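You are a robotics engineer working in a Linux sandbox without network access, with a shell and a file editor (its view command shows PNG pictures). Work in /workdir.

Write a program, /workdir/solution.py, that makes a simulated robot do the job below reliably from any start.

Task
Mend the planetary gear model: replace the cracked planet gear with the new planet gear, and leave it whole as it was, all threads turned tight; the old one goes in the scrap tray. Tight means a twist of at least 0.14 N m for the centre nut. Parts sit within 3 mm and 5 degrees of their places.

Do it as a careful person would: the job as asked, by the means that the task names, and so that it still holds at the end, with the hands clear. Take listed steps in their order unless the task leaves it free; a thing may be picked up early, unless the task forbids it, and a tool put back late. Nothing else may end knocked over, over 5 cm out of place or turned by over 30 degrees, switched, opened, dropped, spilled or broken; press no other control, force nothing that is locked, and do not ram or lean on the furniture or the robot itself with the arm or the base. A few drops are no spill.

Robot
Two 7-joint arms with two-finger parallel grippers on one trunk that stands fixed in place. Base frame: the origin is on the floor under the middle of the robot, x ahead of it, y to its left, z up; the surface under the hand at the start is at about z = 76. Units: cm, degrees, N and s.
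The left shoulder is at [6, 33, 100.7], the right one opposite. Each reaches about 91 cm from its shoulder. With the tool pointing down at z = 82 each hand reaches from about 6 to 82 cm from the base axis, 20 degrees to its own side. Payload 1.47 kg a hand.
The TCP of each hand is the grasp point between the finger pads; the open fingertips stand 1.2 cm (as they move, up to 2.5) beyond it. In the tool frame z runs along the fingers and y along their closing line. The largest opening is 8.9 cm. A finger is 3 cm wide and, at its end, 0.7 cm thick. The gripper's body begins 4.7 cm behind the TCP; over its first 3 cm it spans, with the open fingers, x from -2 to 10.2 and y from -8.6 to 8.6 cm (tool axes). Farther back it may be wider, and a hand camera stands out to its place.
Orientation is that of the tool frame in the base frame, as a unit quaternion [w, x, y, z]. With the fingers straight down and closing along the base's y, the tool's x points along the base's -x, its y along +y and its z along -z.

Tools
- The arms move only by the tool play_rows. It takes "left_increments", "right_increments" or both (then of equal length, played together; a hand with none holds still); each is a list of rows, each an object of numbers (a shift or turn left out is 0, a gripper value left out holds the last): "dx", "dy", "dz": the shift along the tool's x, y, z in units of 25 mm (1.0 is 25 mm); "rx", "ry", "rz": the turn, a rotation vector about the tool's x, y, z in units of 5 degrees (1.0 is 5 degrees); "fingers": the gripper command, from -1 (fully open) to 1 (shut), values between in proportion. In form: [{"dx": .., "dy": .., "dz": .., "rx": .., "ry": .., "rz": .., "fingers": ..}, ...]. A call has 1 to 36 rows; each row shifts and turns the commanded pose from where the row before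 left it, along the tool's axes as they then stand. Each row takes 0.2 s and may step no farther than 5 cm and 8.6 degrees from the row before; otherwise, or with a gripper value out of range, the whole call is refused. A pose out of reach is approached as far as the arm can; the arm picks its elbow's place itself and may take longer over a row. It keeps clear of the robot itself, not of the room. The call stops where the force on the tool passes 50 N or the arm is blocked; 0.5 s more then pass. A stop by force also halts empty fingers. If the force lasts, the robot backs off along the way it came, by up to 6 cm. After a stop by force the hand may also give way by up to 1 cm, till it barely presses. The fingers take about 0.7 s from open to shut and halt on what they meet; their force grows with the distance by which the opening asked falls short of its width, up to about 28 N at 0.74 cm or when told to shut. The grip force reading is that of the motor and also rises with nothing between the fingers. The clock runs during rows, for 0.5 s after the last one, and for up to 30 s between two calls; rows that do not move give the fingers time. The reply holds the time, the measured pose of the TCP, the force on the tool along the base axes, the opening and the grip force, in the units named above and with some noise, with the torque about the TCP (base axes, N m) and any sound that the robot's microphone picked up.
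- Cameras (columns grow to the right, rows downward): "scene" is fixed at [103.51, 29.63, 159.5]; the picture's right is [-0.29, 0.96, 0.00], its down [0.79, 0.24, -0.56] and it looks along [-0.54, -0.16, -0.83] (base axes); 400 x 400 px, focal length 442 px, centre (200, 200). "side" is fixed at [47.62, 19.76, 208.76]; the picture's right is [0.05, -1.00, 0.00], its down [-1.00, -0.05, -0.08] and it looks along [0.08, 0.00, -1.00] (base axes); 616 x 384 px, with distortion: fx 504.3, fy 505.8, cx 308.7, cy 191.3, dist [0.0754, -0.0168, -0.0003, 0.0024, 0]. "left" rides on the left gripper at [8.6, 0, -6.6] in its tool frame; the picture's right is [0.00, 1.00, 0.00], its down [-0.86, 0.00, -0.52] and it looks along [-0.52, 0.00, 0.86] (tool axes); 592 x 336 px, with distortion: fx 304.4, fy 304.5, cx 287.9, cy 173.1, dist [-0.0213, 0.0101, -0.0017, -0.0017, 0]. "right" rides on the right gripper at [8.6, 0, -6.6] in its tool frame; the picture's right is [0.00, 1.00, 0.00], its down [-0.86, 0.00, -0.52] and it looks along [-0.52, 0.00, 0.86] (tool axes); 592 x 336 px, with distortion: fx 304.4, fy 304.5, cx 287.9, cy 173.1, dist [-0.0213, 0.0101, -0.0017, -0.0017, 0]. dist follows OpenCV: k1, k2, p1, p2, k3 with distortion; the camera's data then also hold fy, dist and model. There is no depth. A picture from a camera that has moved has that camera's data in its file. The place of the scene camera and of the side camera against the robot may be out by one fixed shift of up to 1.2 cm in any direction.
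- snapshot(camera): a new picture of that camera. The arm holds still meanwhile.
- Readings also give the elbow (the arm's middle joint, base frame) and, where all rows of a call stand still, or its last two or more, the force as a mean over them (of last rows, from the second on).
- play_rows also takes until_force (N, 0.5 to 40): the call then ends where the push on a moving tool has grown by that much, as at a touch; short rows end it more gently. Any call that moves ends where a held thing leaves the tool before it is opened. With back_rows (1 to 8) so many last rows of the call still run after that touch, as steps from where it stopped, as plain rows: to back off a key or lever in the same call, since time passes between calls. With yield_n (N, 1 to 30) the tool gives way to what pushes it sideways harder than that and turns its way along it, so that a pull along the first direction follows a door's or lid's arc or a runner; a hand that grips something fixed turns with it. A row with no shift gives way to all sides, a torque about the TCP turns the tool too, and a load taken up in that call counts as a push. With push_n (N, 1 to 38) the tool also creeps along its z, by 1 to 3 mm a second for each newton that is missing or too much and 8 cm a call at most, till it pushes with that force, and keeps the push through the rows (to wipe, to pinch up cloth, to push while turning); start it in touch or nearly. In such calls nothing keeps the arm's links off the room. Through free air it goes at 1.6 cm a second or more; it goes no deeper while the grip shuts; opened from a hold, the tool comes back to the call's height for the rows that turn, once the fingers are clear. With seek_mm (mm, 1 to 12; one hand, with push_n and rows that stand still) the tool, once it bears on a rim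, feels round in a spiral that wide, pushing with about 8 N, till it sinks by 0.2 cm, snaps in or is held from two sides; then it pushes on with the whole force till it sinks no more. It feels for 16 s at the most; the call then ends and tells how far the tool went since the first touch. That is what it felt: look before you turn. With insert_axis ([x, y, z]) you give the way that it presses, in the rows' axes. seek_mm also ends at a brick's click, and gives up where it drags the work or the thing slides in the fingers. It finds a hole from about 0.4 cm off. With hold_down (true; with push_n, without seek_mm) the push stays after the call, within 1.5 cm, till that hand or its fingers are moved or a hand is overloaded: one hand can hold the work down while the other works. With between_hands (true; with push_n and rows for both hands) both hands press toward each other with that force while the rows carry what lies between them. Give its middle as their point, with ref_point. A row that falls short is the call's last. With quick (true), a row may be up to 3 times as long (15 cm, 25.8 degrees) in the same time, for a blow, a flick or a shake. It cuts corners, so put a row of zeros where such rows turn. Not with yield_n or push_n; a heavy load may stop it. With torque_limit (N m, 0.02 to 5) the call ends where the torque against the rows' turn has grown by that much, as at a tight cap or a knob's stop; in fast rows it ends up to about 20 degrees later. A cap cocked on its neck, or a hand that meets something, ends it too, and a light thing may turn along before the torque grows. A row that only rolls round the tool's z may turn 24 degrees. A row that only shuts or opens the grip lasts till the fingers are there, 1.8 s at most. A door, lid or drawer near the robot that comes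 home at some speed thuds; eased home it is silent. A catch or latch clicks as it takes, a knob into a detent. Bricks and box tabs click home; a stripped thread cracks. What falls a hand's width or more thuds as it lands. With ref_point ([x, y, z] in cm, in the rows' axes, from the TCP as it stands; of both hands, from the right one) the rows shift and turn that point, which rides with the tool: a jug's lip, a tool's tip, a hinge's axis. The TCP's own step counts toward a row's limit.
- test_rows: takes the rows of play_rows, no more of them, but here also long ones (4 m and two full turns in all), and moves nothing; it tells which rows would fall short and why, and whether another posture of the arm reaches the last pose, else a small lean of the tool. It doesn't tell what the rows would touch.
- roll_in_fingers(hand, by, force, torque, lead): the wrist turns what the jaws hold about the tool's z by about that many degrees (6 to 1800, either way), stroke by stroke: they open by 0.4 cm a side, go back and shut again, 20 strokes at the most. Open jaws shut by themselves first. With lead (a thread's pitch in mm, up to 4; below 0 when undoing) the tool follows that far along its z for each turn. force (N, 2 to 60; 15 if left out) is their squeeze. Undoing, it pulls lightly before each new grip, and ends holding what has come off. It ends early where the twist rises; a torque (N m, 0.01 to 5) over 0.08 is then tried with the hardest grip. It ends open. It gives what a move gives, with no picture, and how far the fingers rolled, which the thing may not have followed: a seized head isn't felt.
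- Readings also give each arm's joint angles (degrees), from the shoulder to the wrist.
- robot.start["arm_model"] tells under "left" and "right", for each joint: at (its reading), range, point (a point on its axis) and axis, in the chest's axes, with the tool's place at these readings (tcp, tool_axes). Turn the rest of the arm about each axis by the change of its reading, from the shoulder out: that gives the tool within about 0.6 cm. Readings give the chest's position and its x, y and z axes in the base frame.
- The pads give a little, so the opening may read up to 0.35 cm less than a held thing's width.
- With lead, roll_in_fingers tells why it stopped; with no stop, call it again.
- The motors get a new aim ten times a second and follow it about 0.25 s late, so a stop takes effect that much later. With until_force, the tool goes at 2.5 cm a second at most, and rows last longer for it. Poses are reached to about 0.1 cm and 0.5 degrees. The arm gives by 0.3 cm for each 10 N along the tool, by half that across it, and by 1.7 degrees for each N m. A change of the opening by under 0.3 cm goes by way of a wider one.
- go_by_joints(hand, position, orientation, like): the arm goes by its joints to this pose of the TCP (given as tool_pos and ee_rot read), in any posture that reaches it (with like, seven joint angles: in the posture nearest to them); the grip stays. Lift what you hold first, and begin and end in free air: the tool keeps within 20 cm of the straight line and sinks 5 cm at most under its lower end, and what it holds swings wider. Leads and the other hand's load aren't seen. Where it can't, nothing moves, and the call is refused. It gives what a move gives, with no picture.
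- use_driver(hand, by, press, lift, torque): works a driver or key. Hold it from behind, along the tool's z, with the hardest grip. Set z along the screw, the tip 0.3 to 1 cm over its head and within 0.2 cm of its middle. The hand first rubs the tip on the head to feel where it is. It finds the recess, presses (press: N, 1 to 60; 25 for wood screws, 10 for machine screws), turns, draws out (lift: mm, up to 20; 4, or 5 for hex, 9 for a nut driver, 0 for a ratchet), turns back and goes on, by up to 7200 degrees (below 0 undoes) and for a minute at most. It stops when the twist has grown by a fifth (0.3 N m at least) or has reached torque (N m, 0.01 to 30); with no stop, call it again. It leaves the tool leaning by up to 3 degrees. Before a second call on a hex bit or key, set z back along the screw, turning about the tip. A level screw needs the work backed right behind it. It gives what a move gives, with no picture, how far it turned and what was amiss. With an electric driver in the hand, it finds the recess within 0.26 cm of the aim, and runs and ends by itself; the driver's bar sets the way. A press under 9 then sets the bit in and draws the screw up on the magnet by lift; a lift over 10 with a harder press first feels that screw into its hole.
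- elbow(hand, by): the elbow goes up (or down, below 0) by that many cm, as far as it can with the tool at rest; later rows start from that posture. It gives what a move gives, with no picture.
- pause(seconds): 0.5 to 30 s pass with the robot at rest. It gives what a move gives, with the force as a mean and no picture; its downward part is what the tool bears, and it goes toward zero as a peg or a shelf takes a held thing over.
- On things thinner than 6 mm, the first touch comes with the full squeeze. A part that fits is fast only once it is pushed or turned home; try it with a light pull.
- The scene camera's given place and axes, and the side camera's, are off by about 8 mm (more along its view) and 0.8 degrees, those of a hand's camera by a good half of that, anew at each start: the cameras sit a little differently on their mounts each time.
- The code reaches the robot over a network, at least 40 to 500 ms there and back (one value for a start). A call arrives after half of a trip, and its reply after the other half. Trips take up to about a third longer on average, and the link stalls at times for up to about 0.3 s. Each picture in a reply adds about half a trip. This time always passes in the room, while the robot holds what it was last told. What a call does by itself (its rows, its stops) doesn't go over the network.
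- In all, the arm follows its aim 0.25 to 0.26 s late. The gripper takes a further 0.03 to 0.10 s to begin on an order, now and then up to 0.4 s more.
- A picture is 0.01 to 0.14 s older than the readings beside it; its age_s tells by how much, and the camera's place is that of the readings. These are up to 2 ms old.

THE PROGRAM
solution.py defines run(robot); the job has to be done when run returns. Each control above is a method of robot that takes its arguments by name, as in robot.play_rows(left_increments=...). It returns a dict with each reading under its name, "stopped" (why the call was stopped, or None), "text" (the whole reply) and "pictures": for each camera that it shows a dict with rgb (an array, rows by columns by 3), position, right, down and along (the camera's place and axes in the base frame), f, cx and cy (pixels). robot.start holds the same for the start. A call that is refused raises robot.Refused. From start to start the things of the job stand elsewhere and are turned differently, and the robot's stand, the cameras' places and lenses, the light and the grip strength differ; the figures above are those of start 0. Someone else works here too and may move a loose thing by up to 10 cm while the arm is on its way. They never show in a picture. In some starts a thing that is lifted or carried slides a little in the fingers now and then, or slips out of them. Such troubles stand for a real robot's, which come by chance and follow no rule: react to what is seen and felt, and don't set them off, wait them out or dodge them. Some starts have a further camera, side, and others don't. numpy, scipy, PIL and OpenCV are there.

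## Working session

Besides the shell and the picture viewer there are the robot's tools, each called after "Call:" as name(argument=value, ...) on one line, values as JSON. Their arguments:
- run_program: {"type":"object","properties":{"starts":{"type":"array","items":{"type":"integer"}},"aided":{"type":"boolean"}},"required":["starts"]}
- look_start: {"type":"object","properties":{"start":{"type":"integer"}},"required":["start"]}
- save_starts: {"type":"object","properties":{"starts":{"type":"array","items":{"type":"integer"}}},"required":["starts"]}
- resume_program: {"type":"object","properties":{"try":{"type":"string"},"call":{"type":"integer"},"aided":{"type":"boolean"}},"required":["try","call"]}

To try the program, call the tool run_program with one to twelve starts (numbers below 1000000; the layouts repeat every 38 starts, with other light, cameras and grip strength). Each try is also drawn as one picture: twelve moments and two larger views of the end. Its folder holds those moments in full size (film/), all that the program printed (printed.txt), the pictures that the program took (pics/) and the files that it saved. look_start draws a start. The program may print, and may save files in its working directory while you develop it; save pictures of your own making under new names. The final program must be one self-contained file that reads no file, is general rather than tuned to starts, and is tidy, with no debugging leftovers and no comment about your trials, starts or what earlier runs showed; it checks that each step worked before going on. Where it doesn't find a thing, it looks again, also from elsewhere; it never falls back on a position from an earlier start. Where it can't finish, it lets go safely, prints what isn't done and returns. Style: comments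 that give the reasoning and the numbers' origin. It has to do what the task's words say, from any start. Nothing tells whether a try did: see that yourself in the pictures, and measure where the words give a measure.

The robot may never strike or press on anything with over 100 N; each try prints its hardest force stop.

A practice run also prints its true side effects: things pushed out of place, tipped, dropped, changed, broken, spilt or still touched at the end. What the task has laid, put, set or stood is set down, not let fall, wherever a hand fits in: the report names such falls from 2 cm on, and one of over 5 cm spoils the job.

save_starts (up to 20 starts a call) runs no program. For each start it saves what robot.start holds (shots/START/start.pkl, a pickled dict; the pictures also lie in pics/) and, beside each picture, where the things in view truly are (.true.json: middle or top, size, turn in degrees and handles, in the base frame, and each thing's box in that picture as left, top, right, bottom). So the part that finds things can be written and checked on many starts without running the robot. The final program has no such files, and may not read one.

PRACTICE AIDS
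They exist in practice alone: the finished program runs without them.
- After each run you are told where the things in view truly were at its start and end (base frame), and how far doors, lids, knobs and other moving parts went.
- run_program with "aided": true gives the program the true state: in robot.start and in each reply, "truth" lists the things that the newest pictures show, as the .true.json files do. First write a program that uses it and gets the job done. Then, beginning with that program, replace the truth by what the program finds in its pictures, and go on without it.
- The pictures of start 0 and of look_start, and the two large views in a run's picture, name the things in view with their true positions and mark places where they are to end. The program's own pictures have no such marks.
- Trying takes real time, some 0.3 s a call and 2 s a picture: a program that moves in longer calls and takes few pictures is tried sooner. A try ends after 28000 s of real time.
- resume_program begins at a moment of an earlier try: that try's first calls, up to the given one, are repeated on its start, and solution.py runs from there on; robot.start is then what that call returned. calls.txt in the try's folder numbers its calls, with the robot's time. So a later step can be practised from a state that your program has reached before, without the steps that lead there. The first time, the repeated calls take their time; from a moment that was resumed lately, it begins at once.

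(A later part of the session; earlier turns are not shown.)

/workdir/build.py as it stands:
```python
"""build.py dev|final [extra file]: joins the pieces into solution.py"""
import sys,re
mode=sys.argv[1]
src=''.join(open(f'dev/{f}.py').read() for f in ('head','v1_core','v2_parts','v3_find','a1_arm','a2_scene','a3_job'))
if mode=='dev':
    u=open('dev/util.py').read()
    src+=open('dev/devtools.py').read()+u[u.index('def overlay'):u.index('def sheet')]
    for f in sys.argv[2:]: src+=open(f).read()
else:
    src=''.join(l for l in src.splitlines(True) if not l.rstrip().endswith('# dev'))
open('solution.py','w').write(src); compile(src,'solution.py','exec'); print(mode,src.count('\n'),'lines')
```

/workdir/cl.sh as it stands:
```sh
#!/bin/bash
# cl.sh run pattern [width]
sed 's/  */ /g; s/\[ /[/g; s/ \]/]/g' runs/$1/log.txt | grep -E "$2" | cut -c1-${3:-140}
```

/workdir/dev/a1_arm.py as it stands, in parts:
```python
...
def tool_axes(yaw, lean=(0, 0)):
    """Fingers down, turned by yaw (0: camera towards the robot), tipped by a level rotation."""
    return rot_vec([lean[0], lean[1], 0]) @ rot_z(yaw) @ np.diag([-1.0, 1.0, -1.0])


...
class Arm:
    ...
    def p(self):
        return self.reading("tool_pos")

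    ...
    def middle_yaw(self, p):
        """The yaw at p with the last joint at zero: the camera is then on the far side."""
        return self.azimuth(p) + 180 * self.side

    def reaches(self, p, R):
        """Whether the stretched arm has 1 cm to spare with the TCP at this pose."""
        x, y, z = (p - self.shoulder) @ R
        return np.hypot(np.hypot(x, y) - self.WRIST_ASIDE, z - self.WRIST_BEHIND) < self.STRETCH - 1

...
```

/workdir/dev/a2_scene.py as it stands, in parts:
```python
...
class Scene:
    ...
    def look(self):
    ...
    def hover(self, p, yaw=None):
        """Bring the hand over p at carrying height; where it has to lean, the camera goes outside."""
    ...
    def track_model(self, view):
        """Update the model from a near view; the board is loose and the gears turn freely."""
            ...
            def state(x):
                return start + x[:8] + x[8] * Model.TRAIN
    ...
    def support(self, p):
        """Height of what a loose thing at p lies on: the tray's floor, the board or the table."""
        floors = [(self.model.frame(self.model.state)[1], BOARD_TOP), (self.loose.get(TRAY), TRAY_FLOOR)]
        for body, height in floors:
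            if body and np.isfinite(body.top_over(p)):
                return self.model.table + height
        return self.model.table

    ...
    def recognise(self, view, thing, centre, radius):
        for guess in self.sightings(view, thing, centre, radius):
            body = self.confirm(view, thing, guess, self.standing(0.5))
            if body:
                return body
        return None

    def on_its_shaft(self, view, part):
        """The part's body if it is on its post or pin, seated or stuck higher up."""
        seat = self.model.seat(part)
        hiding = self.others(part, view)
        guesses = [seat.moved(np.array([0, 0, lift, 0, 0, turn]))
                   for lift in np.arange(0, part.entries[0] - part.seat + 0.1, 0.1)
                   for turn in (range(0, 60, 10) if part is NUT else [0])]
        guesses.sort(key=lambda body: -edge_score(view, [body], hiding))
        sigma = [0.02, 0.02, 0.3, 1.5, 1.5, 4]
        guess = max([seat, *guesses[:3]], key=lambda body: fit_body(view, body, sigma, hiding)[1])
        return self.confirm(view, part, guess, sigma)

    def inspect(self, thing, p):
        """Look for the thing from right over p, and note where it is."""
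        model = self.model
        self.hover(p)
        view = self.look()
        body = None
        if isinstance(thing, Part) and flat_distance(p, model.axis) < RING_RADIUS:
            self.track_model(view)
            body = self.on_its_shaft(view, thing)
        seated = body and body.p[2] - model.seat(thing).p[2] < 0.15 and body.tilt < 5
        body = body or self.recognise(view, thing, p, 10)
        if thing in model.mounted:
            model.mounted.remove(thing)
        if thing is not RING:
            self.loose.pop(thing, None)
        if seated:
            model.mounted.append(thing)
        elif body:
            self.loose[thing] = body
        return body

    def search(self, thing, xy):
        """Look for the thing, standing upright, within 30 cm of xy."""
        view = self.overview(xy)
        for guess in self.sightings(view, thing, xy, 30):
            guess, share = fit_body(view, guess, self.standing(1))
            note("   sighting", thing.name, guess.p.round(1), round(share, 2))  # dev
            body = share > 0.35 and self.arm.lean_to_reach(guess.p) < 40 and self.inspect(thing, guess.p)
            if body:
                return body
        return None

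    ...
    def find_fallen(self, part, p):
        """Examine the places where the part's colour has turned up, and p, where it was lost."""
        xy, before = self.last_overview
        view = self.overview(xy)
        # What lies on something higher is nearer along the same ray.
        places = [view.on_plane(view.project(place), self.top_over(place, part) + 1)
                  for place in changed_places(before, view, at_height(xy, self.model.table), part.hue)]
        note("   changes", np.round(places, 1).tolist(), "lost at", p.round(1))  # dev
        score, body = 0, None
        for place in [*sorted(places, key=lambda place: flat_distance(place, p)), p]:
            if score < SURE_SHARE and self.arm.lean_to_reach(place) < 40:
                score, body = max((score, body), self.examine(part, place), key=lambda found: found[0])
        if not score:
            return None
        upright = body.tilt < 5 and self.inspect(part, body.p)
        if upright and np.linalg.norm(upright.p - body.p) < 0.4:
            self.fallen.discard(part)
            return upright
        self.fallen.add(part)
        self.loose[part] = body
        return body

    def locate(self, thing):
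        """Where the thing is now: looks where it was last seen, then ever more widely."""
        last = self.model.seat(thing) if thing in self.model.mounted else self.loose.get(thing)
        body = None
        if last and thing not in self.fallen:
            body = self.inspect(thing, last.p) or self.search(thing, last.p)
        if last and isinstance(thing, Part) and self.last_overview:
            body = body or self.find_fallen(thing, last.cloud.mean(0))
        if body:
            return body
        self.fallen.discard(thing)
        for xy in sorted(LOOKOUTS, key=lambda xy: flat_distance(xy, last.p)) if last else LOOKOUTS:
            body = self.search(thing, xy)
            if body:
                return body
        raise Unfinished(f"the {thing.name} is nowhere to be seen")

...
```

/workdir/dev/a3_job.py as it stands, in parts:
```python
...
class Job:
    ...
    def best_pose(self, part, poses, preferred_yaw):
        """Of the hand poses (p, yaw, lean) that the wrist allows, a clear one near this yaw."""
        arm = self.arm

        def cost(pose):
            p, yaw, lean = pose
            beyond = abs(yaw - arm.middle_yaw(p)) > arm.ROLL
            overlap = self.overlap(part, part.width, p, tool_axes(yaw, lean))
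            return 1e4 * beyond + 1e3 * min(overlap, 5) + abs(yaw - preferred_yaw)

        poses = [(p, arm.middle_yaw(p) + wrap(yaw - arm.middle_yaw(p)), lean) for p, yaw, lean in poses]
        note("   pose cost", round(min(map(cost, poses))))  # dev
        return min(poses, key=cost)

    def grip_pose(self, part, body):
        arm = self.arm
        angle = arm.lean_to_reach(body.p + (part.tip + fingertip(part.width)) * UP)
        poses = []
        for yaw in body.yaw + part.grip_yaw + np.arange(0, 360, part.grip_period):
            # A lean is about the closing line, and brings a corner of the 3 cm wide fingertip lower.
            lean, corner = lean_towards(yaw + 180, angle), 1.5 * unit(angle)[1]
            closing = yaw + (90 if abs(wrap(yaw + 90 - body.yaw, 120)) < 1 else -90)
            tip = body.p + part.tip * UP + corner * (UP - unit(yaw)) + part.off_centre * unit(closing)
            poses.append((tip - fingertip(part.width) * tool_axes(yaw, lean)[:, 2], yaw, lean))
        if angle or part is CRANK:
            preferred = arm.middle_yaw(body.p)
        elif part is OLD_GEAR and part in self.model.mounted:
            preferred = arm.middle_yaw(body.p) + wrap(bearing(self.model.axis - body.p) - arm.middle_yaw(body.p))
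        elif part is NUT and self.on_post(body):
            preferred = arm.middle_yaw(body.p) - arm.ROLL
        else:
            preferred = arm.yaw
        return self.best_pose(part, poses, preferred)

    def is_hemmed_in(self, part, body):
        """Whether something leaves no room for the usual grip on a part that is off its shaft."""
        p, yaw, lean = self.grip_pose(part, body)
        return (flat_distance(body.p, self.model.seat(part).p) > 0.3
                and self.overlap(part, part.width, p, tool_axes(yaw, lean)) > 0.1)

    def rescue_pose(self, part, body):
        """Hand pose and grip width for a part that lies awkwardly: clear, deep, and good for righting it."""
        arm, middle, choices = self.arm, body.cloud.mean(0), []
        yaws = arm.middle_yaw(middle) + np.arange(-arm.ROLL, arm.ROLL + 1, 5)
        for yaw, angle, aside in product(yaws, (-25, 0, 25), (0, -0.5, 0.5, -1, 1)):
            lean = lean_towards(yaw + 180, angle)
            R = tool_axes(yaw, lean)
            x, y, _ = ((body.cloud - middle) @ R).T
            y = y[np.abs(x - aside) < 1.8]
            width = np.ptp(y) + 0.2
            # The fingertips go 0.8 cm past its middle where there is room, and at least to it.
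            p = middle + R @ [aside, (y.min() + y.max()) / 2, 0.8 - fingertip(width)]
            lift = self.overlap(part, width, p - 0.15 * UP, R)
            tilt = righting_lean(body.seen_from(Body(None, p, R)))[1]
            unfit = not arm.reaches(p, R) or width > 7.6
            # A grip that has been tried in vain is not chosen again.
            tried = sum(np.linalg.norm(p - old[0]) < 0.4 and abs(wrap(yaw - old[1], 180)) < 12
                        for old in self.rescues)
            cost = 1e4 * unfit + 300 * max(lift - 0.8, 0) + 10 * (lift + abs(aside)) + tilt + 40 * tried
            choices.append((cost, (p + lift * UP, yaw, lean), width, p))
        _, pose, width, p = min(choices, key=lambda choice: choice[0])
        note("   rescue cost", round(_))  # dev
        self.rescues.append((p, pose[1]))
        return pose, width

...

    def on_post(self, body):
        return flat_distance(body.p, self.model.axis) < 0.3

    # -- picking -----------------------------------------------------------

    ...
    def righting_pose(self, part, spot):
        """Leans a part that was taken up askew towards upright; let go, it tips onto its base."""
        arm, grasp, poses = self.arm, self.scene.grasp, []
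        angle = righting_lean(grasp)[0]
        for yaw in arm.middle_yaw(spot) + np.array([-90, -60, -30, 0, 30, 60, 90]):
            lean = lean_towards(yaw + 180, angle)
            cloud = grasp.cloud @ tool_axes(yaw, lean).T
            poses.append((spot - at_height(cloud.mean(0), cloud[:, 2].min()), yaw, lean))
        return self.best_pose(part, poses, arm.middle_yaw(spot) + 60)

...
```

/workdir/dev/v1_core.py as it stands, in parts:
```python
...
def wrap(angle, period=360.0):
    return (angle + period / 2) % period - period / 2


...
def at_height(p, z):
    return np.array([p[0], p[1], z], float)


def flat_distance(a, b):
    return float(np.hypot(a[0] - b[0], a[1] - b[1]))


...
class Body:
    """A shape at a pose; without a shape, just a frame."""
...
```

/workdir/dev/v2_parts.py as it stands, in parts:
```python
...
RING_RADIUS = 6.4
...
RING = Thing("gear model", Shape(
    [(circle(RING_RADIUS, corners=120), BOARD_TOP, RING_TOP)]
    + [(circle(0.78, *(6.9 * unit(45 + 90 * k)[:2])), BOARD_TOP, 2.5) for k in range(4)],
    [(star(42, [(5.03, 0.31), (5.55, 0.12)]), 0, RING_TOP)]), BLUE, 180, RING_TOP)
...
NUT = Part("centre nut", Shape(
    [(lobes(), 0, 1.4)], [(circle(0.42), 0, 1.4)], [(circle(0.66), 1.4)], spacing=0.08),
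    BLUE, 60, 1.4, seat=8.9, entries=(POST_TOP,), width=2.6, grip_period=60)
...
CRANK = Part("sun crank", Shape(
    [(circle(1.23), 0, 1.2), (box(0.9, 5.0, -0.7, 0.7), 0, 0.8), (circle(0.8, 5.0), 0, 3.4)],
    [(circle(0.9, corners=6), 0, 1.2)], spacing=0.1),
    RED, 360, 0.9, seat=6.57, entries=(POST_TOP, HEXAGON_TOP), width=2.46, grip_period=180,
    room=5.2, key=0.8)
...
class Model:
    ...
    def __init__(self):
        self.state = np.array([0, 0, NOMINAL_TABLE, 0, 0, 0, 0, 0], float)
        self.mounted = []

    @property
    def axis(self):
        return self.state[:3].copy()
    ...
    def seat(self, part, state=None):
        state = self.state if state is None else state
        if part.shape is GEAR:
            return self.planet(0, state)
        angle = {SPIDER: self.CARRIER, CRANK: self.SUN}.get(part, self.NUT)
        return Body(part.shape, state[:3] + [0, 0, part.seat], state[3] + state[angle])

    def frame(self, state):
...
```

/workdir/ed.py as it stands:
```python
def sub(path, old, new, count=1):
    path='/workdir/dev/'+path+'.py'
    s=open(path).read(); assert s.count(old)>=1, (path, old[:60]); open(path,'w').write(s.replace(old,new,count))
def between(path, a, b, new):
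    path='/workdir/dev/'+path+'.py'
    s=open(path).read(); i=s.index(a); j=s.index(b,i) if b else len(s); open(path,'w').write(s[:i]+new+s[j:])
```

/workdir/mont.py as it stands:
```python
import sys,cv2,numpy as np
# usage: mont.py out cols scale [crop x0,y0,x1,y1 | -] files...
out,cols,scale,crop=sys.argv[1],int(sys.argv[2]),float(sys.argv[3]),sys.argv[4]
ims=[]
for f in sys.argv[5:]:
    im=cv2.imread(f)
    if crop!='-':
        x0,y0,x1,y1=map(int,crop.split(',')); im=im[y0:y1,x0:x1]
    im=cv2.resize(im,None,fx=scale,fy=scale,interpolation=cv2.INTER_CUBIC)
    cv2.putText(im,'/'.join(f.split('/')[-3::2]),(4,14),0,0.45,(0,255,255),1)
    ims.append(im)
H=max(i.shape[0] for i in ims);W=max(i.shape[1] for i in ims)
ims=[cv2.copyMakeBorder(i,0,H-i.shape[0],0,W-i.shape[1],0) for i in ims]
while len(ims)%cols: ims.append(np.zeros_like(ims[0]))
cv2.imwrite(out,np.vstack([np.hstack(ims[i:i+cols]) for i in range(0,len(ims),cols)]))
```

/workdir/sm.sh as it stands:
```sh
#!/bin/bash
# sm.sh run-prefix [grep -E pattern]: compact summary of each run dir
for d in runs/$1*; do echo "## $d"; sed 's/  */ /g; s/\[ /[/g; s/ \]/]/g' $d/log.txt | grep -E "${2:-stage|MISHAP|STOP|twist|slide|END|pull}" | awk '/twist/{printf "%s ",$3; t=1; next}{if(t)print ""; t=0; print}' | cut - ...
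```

View /workdir/runs/025_start15/film.png

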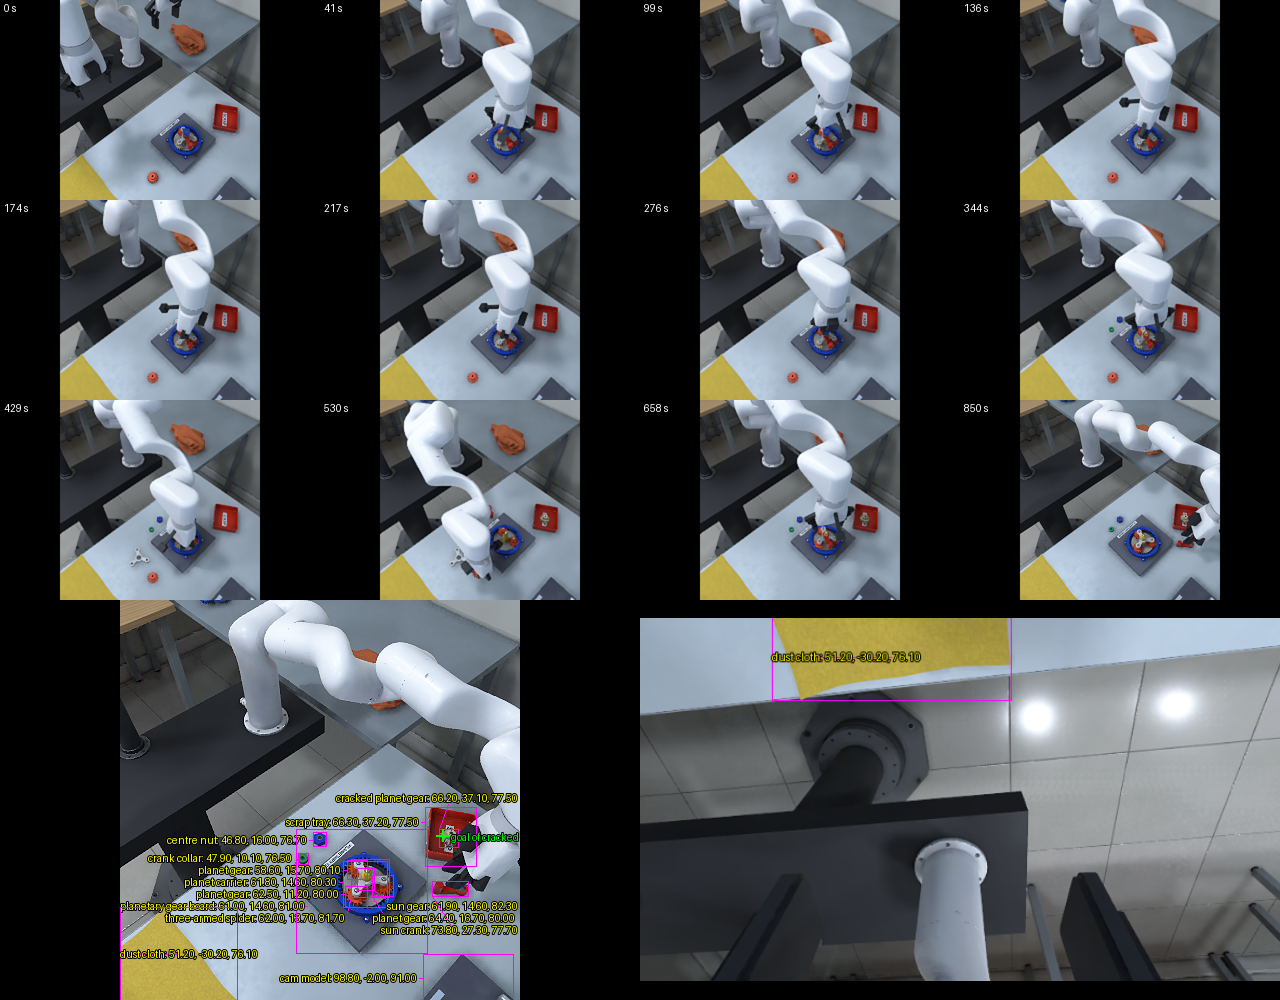

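```bash
cd /workdir; ./cl.sh 025_start15 "." 170 | awk '/look 66/{p=1} p' | grep -v " fit " | head -50; ls runs/025_start15/o056* runs/025_start15/o062*; python mont.py /tmp/m.png 2 1 - runs/025_start15/o056*crank.jpg runs/025_start15/o062*crank.jpg | tail -1; grep -h "confirm" runs/025*/log.txt | sed 's/  */ /g' | awk '{n=$2" "$3; for(i=1;i<=NF;i++){if($i=="share")s=$(i+1); if($i=="colour")c=$(i+1)}; print n, s, c}' | sed 's/\[[-0-9.]*//' | sort -k1,2 -k3n | awk '{k=$1; if(k!=last){printf "\n%s:", k; n=0}; last=k; if(n++<14) printf " %s/%s", $(NF-1), $NF}'
```

```text
 look 66 t 734.6 [62.2 19.9 91.] yaw 283 lean [0. 0.] w 8.87
 examined sun crank [63.2 16. 79.7] [61.75 16.04 82.53] tilt 1 score 0.83
 look 67 t 766.2 [61.7 15.9 91.] yaw 283 lean [0. 0.] w 8.87
 model [61.69 16.06 75.98 -89. -1.37 2.17 53.18 -0.23] [0.84 1. 0.8 0.72 0.61 0.57 0.81 0.88 0.9]
 confirm sun crank [61.7 16.06 82.53] -34.8 tilt 0.8 share 0.47 colour 0.9
 confirm sun crank [67.85 10.21 78.08] 145.2 tilt 0.0 share 0.29 colour 0.84
 rescue cost 1
 settled 5 [-0. 0.04 -0.03]
grip [63.95 15.44 85.07] 17 [7. -24.] w 5.7 1.4 F [-1.4 7. 6.3]
 pose cost 412
 park [73.8 28.7 76.] 236 [-21. 14.]
 carry 17.0 266 [14 14 14 11 10 8 7 6 6 5 5 4 4]
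 STOP 813.6 OUT OF REACH ['left hand out of reach, approached as far as the arm can: row 35 (row 35: joint 1 at its end (1 is a'] [73.88 27.15 80.45] w 1.4
MISHAP putting the sun crank on the left hand was stopped
 pose cost 412
 park [73.8 28.7 76.] 236 [-21. 14.]
 carry 2.0 22 [4 4]
 STOP 816.5 OUT OF REACH ['left hand out of reach, approached as far as the arm can: row 2 (row 2: the arm is stretched; short '] [73.84 27.21 80.25] w 1.4
MISHAP putting the sun crank on the left hand was stopped
 pose cost 412
 park [73.8 28.7 76.] 236 [-21. 14.]
 carry 2.0 22 [4 4]
 STOP 819.3 OUT OF REACH ['left hand out of reach, approached as far as the arm can: row 2 (row 2: joint 1 at its end (1 is at '] [73.85 27.42 80.39] w 1.4
MISHAP putting the sun crank on the left hand was stopped
 pose cost 412
 park [73.8 28.7 76.] 236 [-21. 14.]
 carry 1.0 18 [4 4]
 STOP 822.1 OUT OF REACH ['left hand out of reach, approached as far as the arm can: row 2 (row 2: the arm is stretched; short '] [73.74 27.33 80.2] w 1.4
MISHAP putting the sun crank on the left hand was stopped
 pose cost 412
 park [73.8 28.7 76.] 236 [-21. 14.]
 carry 2.0 18 [4 4]
 STOP 824.9 OUT OF REACH ['left hand out of reach, approached as far as the arm can: row 2 (row 2: the arm is stretched; short '] [73.72 27.38 80.33] w 1.4
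MISHAP putting the sun crank on the left hand was stopped
 pose cost 412
 park [73.8 28.7 76.] 236 [-21. 14.]
 carry 2.0 17 [4 4]
 STOP 827.6 OUT OF REACH ['left hand out of reach, approached as far as the arm can: row 2 (row 2: the arm is stretched; short '] [73.63 27.49 80.13] w 1.4
MISHAP putting the sun crank on the left hand was stopped
 pose cost 412
 park [73.8 28.7 76.] 236 [-21. 14.]
 carry 2.0 16 [4 4]
 STOP 830.3 OUT OF REACH ['left hand out of reach, approached as far as the arm can: row 2 (row 2: the arm is stretched; short '] [73.63 27.52 80.26] w 1.4
MISHAP putting the sun crank on the left hand was stopped
 pose cost 412
 park [73.8 28.7 76.] 236 [-21. 14.]
 carry 2.0 16 [4 4]
 STOP 833.2 OUT OF REACH ['left hand out of reach, approached as far as the arm can: row 2 (row 2: the arm is stretched; short '] [73.6 27.61 80.3] w 1.4
MISHAP putting the sun crank on the left hand was stopped
 pose cost 412
runs/025_start15/o056_51_sun_crank.jpg
runs/025_start15/o062_55_sun_crank.jpg
runs/025_start15/o062_56_sun_crank.jpg

centre: 0.69/0.82 0.72/0.83 0.73/0.81 0.73/0.83 0.76/0.76 0.76/0.83 0.77/0.8 0.77/0.83 0.77/0.83 0.78/0.82 0.8/0.83 0.81/0.81 0.81/0.81 0.82/0.82
cracked: 0.72/0.97 0.77/0.97 0.77/1.0 0.78/1.0 0.78/1.0 0.78/1.0 0.79/0.97 0.79/1.0 0.79/1.0 0.79/1.0 0.8/1.0 0.81/0.96 0.81/0.97 0.81/0.98
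crank: 0.65/0.91 0.65/0.92 0.72/0.94 0.73/0.91 0.73/0.94 0.75/0.91 0.77/0.92 0.78/0.93 0.8/0.94 0.8/0.95 0.8/0.96 0.81/0.94 0.82/0.85 0.82/0.93
gear: 0.67/0.83 0.7/0.83 0.7/0.84 0.71/0.82 0.71/0.83 0.71/0.85 0.72/0.86 0.72/0.86 0.72/0.87 0.73/0.77 0.73/0.83 0.73/0.85 0.74/0.81 0.74/0.82
new: 0.78/0.99 0.78/1.0 0.78/1.0 0.78/1.0 0.79/0.99 0.79/1.0 0.79/1.0 0.8/1.0 0.8/1.0 0.81/1.0 0.81/1.0 0.82/0.99 0.82/1.0 0.82/1.0
scrap: 0.55/0.88 0.57/0.87 0.61/0.87 0.63/0.85 0.63/0.87 0.63/0.93 0.67/0.9 0.67/0.92 0.68/0.9 0.71/0.88 0.71/0.89 0.73/0.92 0.74/0.87 0.75/0.9
spider: 0.59/1.0 0.64/1.0 0.65/1.0 0.66/1.0 0.66/1.0 0.66/1.0 0.67/1.0 0.68/1.0 0.69/1.0 0.69/1.0 0.69/1.0 0.7/1.0 0.7/1.0 0.7/1.0
sun: 0.29/0.84 0.31/0.88 0.43/0.91 0.47/0.9 0.47/0.98 0.65/0.99 0.69/0.96 0.7/0.98 0.7/1.0 0.7/1.0 0.71/0.99 0.71/1.0 0.72/0.98 0.72/1.0
```

View /tmp/m.png

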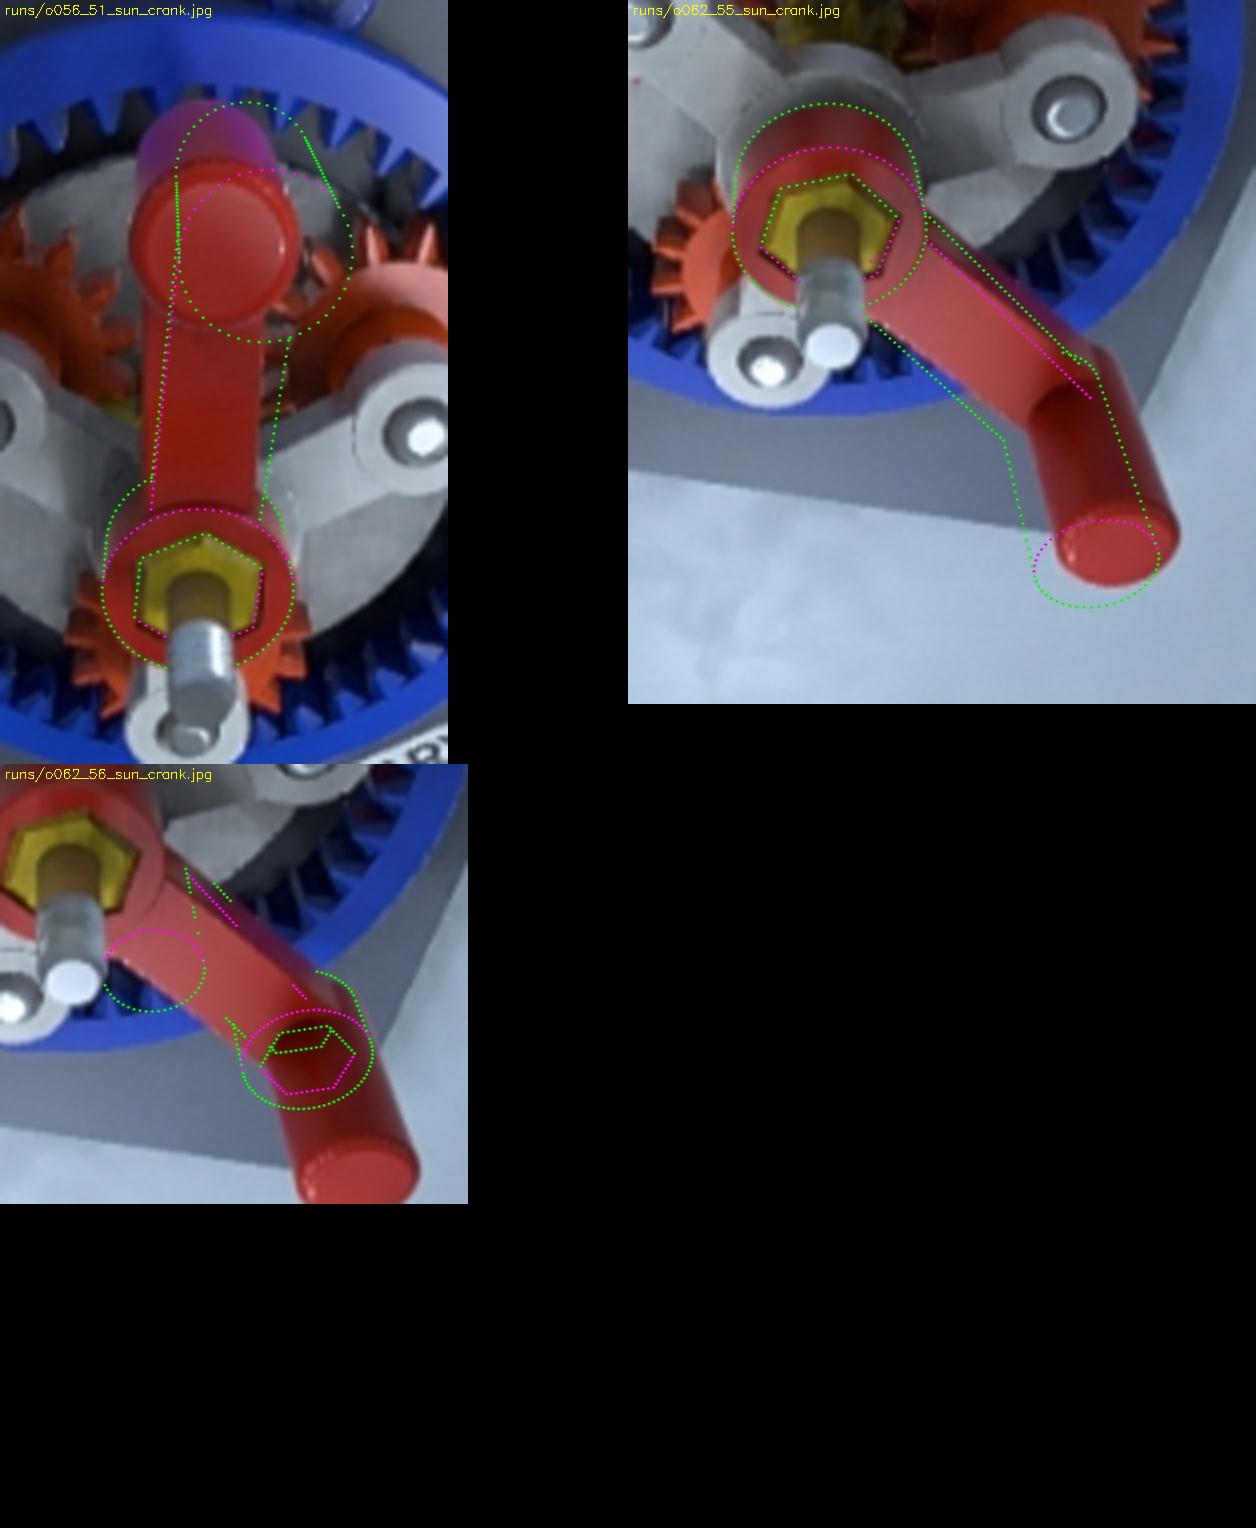

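```bash
cd /workdir; cat > /tmp/e2.py <<'EOF'
import sys; sys.path.insert(0,'/workdir')
from ed import sub, between
sub('v2_parts','''        self.mounted = []

''','''        self.mounted = []
        self.play = 0.0  # the mounted crank's angle against the sun; its hexagon is 0.14 cm oversize

''')
sub('v2_parts','''        return Body(part.shape, state[:3] + [0, 0, part.seat], state[3] + state[angle])
''','''        play = self.play if part is CRANK and part in self.mounted else 0
        return Body(part.shape, state[:3] + [0, 0, part.seat], state[3] + state[angle] + play)

    def is_on_shaft(self, part, body):
        return flat_distance(body.p, self.seat(part).p) < 0.3 and body.tilt < 15
''')
sub('a2_scene','''                   for turn in (range(0, 60, 10) if part is NUT else [0])]''',
'''                   for turn in {NUT: range(0, 60, 10), CRANK: range(-14, 15, 2)}.get(part, [0])]''')
between('a2_scene','    def inspect(self, thing, p):','    def search(self','''    def record(self, thing, body):
        """Note that the thing has been seen seated in the model, or loose, or (None) not at all."""
        model = self.model
        if thing in model.mounted:
            model.mounted.remove(thing)
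        if thing is not RING:
            self.loose.pop(thing, None)
        if body is None:
            return
        seat = isinstance(thing, Part) and model.is_on_shaft(thing, body) and model.seat(thing)
        if seat and body.p[2] - seat.p[2] < 0.15 and body.tilt < 5:
            model.mounted.append(thing)
            if thing is CRANK:
                model.play = wrap(body.yaw - seat.yaw)
        else:
            self.loose[thing] = body

    def inspect(self, thing, p):
        """Look for the thing from right over p, and note where it is."""
        self.hover(p)
        view = self.look()
        body = None
        if isinstance(thing, Part) and flat_distance(p, self.model.axis) < RING_RADIUS:
            self.track_model(view)
            body = self.on_its_shaft(view, thing)
        body = body or self.recognise(view, thing, p, 10)
        self.record(thing, body)
        return body

''')
between('a2_scene','        upright = body.tilt < 5 and self.inspect(part, body.p)','    def locate(self','''        level = self.support(body.p)
        standing = body.tilt < 5 and abs(body.p[2] - level) < 0.15
        if standing:
            body = Body(part.shape, at_height(body.p, level), body.yaw)
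        if standing or self.model.is_on_shaft(part, body):
            self.fallen.discard(part)
        else:
            self.fallen.add(part)
        self.record(part, body)
        return body

''')
sub('a3_job','''            beyond = abs(yaw - arm.middle_yaw(p)) > arm.ROLL
            overlap = self.overlap(part, part.width, p, tool_axes(yaw, lean))
            return 1e4 * beyond + 1e3 * min(overlap, 5) + abs(yaw - preferred_yaw)
''','''            R = tool_axes(yaw, lean)
            return (1e5 * (abs(yaw - arm.middle_yaw(p)) > arm.ROLL) + 1e4 * (not arm.reaches(p, R))
                    + 1e3 * min(self.overlap(part, part.width, p, R), 5) + abs(yaw - preferred_yaw))
''')
sub('a3_job','that the wrist allows, a clear one','that the arm allows, a clear one')
sub('a3_job','''        elif part is NUT and self.on_post(body):''','''        elif part is NUT and self.model.is_on_shaft(part, body):''')
sub('a3_job','''        if part is NUT and self.on_post(body):''','''        if part is NUT and self.model.is_on_shaft(part, body):''')
sub('a3_job','''    def on_post(self, body):
        return flat_distance(body.p, self.model.axis) < 0.3

''','')
sub('a3_job','''        return (flat_distance(body.p, self.model.seat(part).p) > 0.3
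''','''        return (not self.model.is_on_shaft(part, body)
''')
sub('a3_job','np.array([-90, -60, -30, 0, 30, 60, 90])','np.arange(-150, 151, 30)')
EOF
python /tmp/e2.py && python build.py dev; for r in 14 16 18; do echo "## $r"; ./cl.sh 025_start$r "." 150 | grep -B6 -A14 MISHAP | grep -v "pose cost\|settled" | head -24; done
```

```text
dev 1944 lines
## 14
 look 42 t 545.5 [54.6 3.5 90.9] yaw 157 lean [0. 0.] w 8.86
 confirm spider [54.56 3.52 76.01] 30.2 tilt 0.0 share 0.64 colour 1.0
grip [54.64 2.19 78.41] 180 [0. -0.] w 5.94 0.0 F [0.9 -1.1 2.4]
MISHAP putting the spider on the fingers missed the spider
 look 43 t 564.8 [47.3 15.6 109.1] yaw 157 lean [-10. -23.] w 8.9
 look 44 t 569.3 [54.6 3.4 91.1] yaw 157 lean [0. 0.] w 8.9
 confirm spider [49.96 7.21 76.01] 30.2 tilt 0.0 share 0.69 colour 1.0
grip [49.95 5.87 78.35] 180 [0. -0.] w 5.94 5.91 F [0.9 0.2 -0.8]
 look 45 t 580.9 [50. 5.9 78.4] yaw 180 lean [0. -0.] w 5.91
 grasp [-0.01 -1.35 2.35] share 0.55 tilt 0.0 off axis 
 carry 15.0 1 [11 11 11 11 14 14]
 look 46 t 588.8 [56.7 19.9 86.6] yaw 181 lean [0. 0.] w 5.91
 slide px 0.72 share 0.71 w 5.91
 model [56.67 21.17 76.01 -89.81 0.1 0.08 59.76 61.47] [0.8 0.73 0.74 0.58 0.54 0.7 0.53 0.75]
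## 16
 look 44 t 588.3 [72. 37.2 78.3] yaw 180 lean [-0. -0.] w 5.92
 grasp [-0.01 -1.33 2.32] share 0.63 tilt 0.0 off axis 
 carry 20.0 1 [4 4 6 7 9 11 14]
 look 45 t 596.5 [56.8 24.6 86.5] yaw 180 lean [0. -0.] w 5.92
 slide px 4.82 share 0.76 w 5.92
MISHAP putting the spider on the spider has slid in the fingers
 park [57.1 8.5 76.] 180 [0. -0.]
 carry 18.0 0 [14 14 10 8 6 4 3]
 touch 0.08
 look 46 t 614.9 [48.6 19.8 108.9] yaw 163 lean [-7. -24.] w 8.86
 look 47 t 619.4 [57.3 8.2 91.] yaw 163 lean [0. 0.] w 8.86
 confirm spider [57.05 8.35 76.02] 27.5 tilt 0.0 share 0.65 colour 1.0
grip [57.08 6.98 78.35] 178 [-0. -0.] w 5.94 5.92 F [-0.1 0.5 2.8]
 look 48 t 636.1 [57.1 7. 78.4] yaw 178 lean [-0. -0.] w 5.92
 grasp [-0.08 -1.34 2.33] share 0.58 tilt 0.0 off axis 
## 18
 look 37 t 462.2 [60.8 -0.7 90.9] yaw 158 lean [0. 0.] w 8.89
 confirm new planet gear [60.88 -0.32 75.98] 15.2 tilt 0.0 share 0.85 colour 1.0
grip [60.87 -0.27 79.77] 165 [-0. -0.] w 1.88 0.02 F [0. -0.5 0.1]
MISHAP putting the new planet gear on the fingers missed the new planet gear
 look 38 t 484.6 [53.1 13.8 109.2] yaw 158 lean [-9. -23.] w 8.89
 look 39 t 488.6 [60.9 -0.4 91.] yaw 158 lean [0. 0.] w 8.89
 confirm new planet gear [54.28 -0.3 75.98] 11.6 tilt 0.0 share 0.89 colour 1.0
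grip [54.26 -0.37 79.8] 162 [-0. -0.] w 1.88 1.89 F [-0.3 0.8 -0.5]
 look 40 t 503.4 [54.3 -0.4 79.8] yaw 162 lean [-0. -0.] w 1.89
 grasp [0.01 -0.03 3.82] share 0.71 tilt 0.0 off axis 
 carry 19.0 78 [12 12 12 7 7 10 11]
 look 41 t 510.9 [61.5 17.6 87.] yaw 84 lean [0. -0.] w 1.89
 slide px 0.73 share 0.77 w 1.89
 model [61.49 21.17 75.98 -89.19 1.34 -2.87 65.53 1.71] [0.93 1. 0.7 0.96 0.6 0.75 0.77]
```

```bash
cd /workdir; ./sm.sh 025 "stage|twist|END" 200 | grep -v "\[0. 0. 0.\] short 0.[01]" | cut -c1-200; grep -h "pose cost" runs/025*/log.txt | awk '$3>150' | sort | uniq -c
```

```text
## runs/025_start10
 stage new planet gear 0 [0. 0. 0.] short -0.01 off(tool) [0.08 -0.02] F [-0.3 -0.5 -0.2]
 stage spider 0 [0. 0. 0.] short -0.02 off(tool) [-0.01 -0.01] F [0.5 -0.3 -0.8]
 stage sun crank 0 [0. 0. 0.] short -0.01 off(tool) [0.01 -0.01] F [-0.7 -1. 0.2]
0.04 0.135 0.155 0.16 0.17 0.195 0.195 0.205 0.2 0.19 0.202 0.205 0.218 0.205 0.14 0.22 0.292 
END t 1019.2 cpu 128 pictures 63
## runs/025_start12
 stage new planet gear 0 [0. 0. 0.] short -0.05 off(tool) [0.03 0.02] F [-0.1 -0.2 0.1]
0.063 0.123 0.133 0.178 0.118 0.183 0.203 0.158 0.143 0.213 0.223 0.243 
END t 963.4 cpu 129 pictures 63
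## runs/025_start13
 stage sun crank 0 [0. 0. 0.] short -0.05 off(tool) [0.08 0.02] F [0.1 0.3 0.4]
0.081 0.136 0.191 0.166 0.181 0.096 0.116 0.176 0.221 0.191 0.221 0.226 0.176 0.203 0.168 0.286 
END t 1057.6 cpu 131 pictures 63
## runs/025_start14
 stage new planet gear 0 [0. 0. 0.] short -0.03 off(tool) [-0.05 0.05] F [0.6 -0.5 0.]
 stage spider 0 [0. 0. 0.] short -0.05 off(tool) [0.07 -0.08] F [-1.3 2.1 0.5]
 stage crank collar 0 [0. 0. 0.] short 0.26 off(tool) [0.01 -0.05] F [3.5 1.6 -0.7]
0.157 0.147 0.172 0.137 0.167 0.192 0.202 0.212 0.222 0.212 0.217 0.227 0.217 0.224 0.192 0.147 0.312 
END t 1109.3 cpu 134 pictures 65
## runs/025_start15
END t 850.3 cpu 257 pictures 67
## runs/025_start16
 stage new planet gear 0 [0. 0. 0.] short -0.0 off(tool) [-0.03 -0.04] F [1.8 -0.1 0.5]
 stage spider 0 [0. 0. 0.] short -0.01 off(tool) [0.05 0.08] F [0.2 -0.8 -0.4]
 stage sun crank 0 [0. 0. 0.] short -0.01 off(tool) [-0.1 -0.01] F [-0.6 0.2 -0.5]
0.106 0.086 0.121 0.156 0.131 0.181 0.191 0.166 0.166 0.211 0.201 0.171 0.196 0.209 0.196 0.211 0.226 0.209 0.269 
END t 1175.1 cpu 137 pictures 68
## runs/025_start17
 stage new planet gear 0 [0. 0. 0.] short -0.08 off(tool) [0.01 0.04] F [-2.8 0. -0.2]
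 stage new planet gear 1 [0. 0. 0.] short 0.93 off(tool) [0.08 0.03] F [-1.1 -0.4 -0.6]
 stage new planet gear 1 [0. 0. 0.] short 0.24 off(tool) [0.02 0.02] F [-1.2 0.1 -0.9]
 stage spider 0 [0. 0. 0.] short -0.04 off(tool) [0.04 -0.01] F [0.6 0.2 0.3]
0.129 0.099 0.159 0.164 0.174 0.064 0.189 0.187 0.139 0.189 0.194 0.219 0.224 0.204 0.229 0.179 0.199 0.209 0.307 
END t 1006.7 cpu 130 pictures 63
## runs/025_start18
0.124 0.124 0.164 0.214 0.194 0.224 0.199 0.207 0.194 0.194 0.169 0.189 0.202 0.224 0.224 0.322 
END t 988.1 cpu 132 pictures 65
     12    pose cost 412
```

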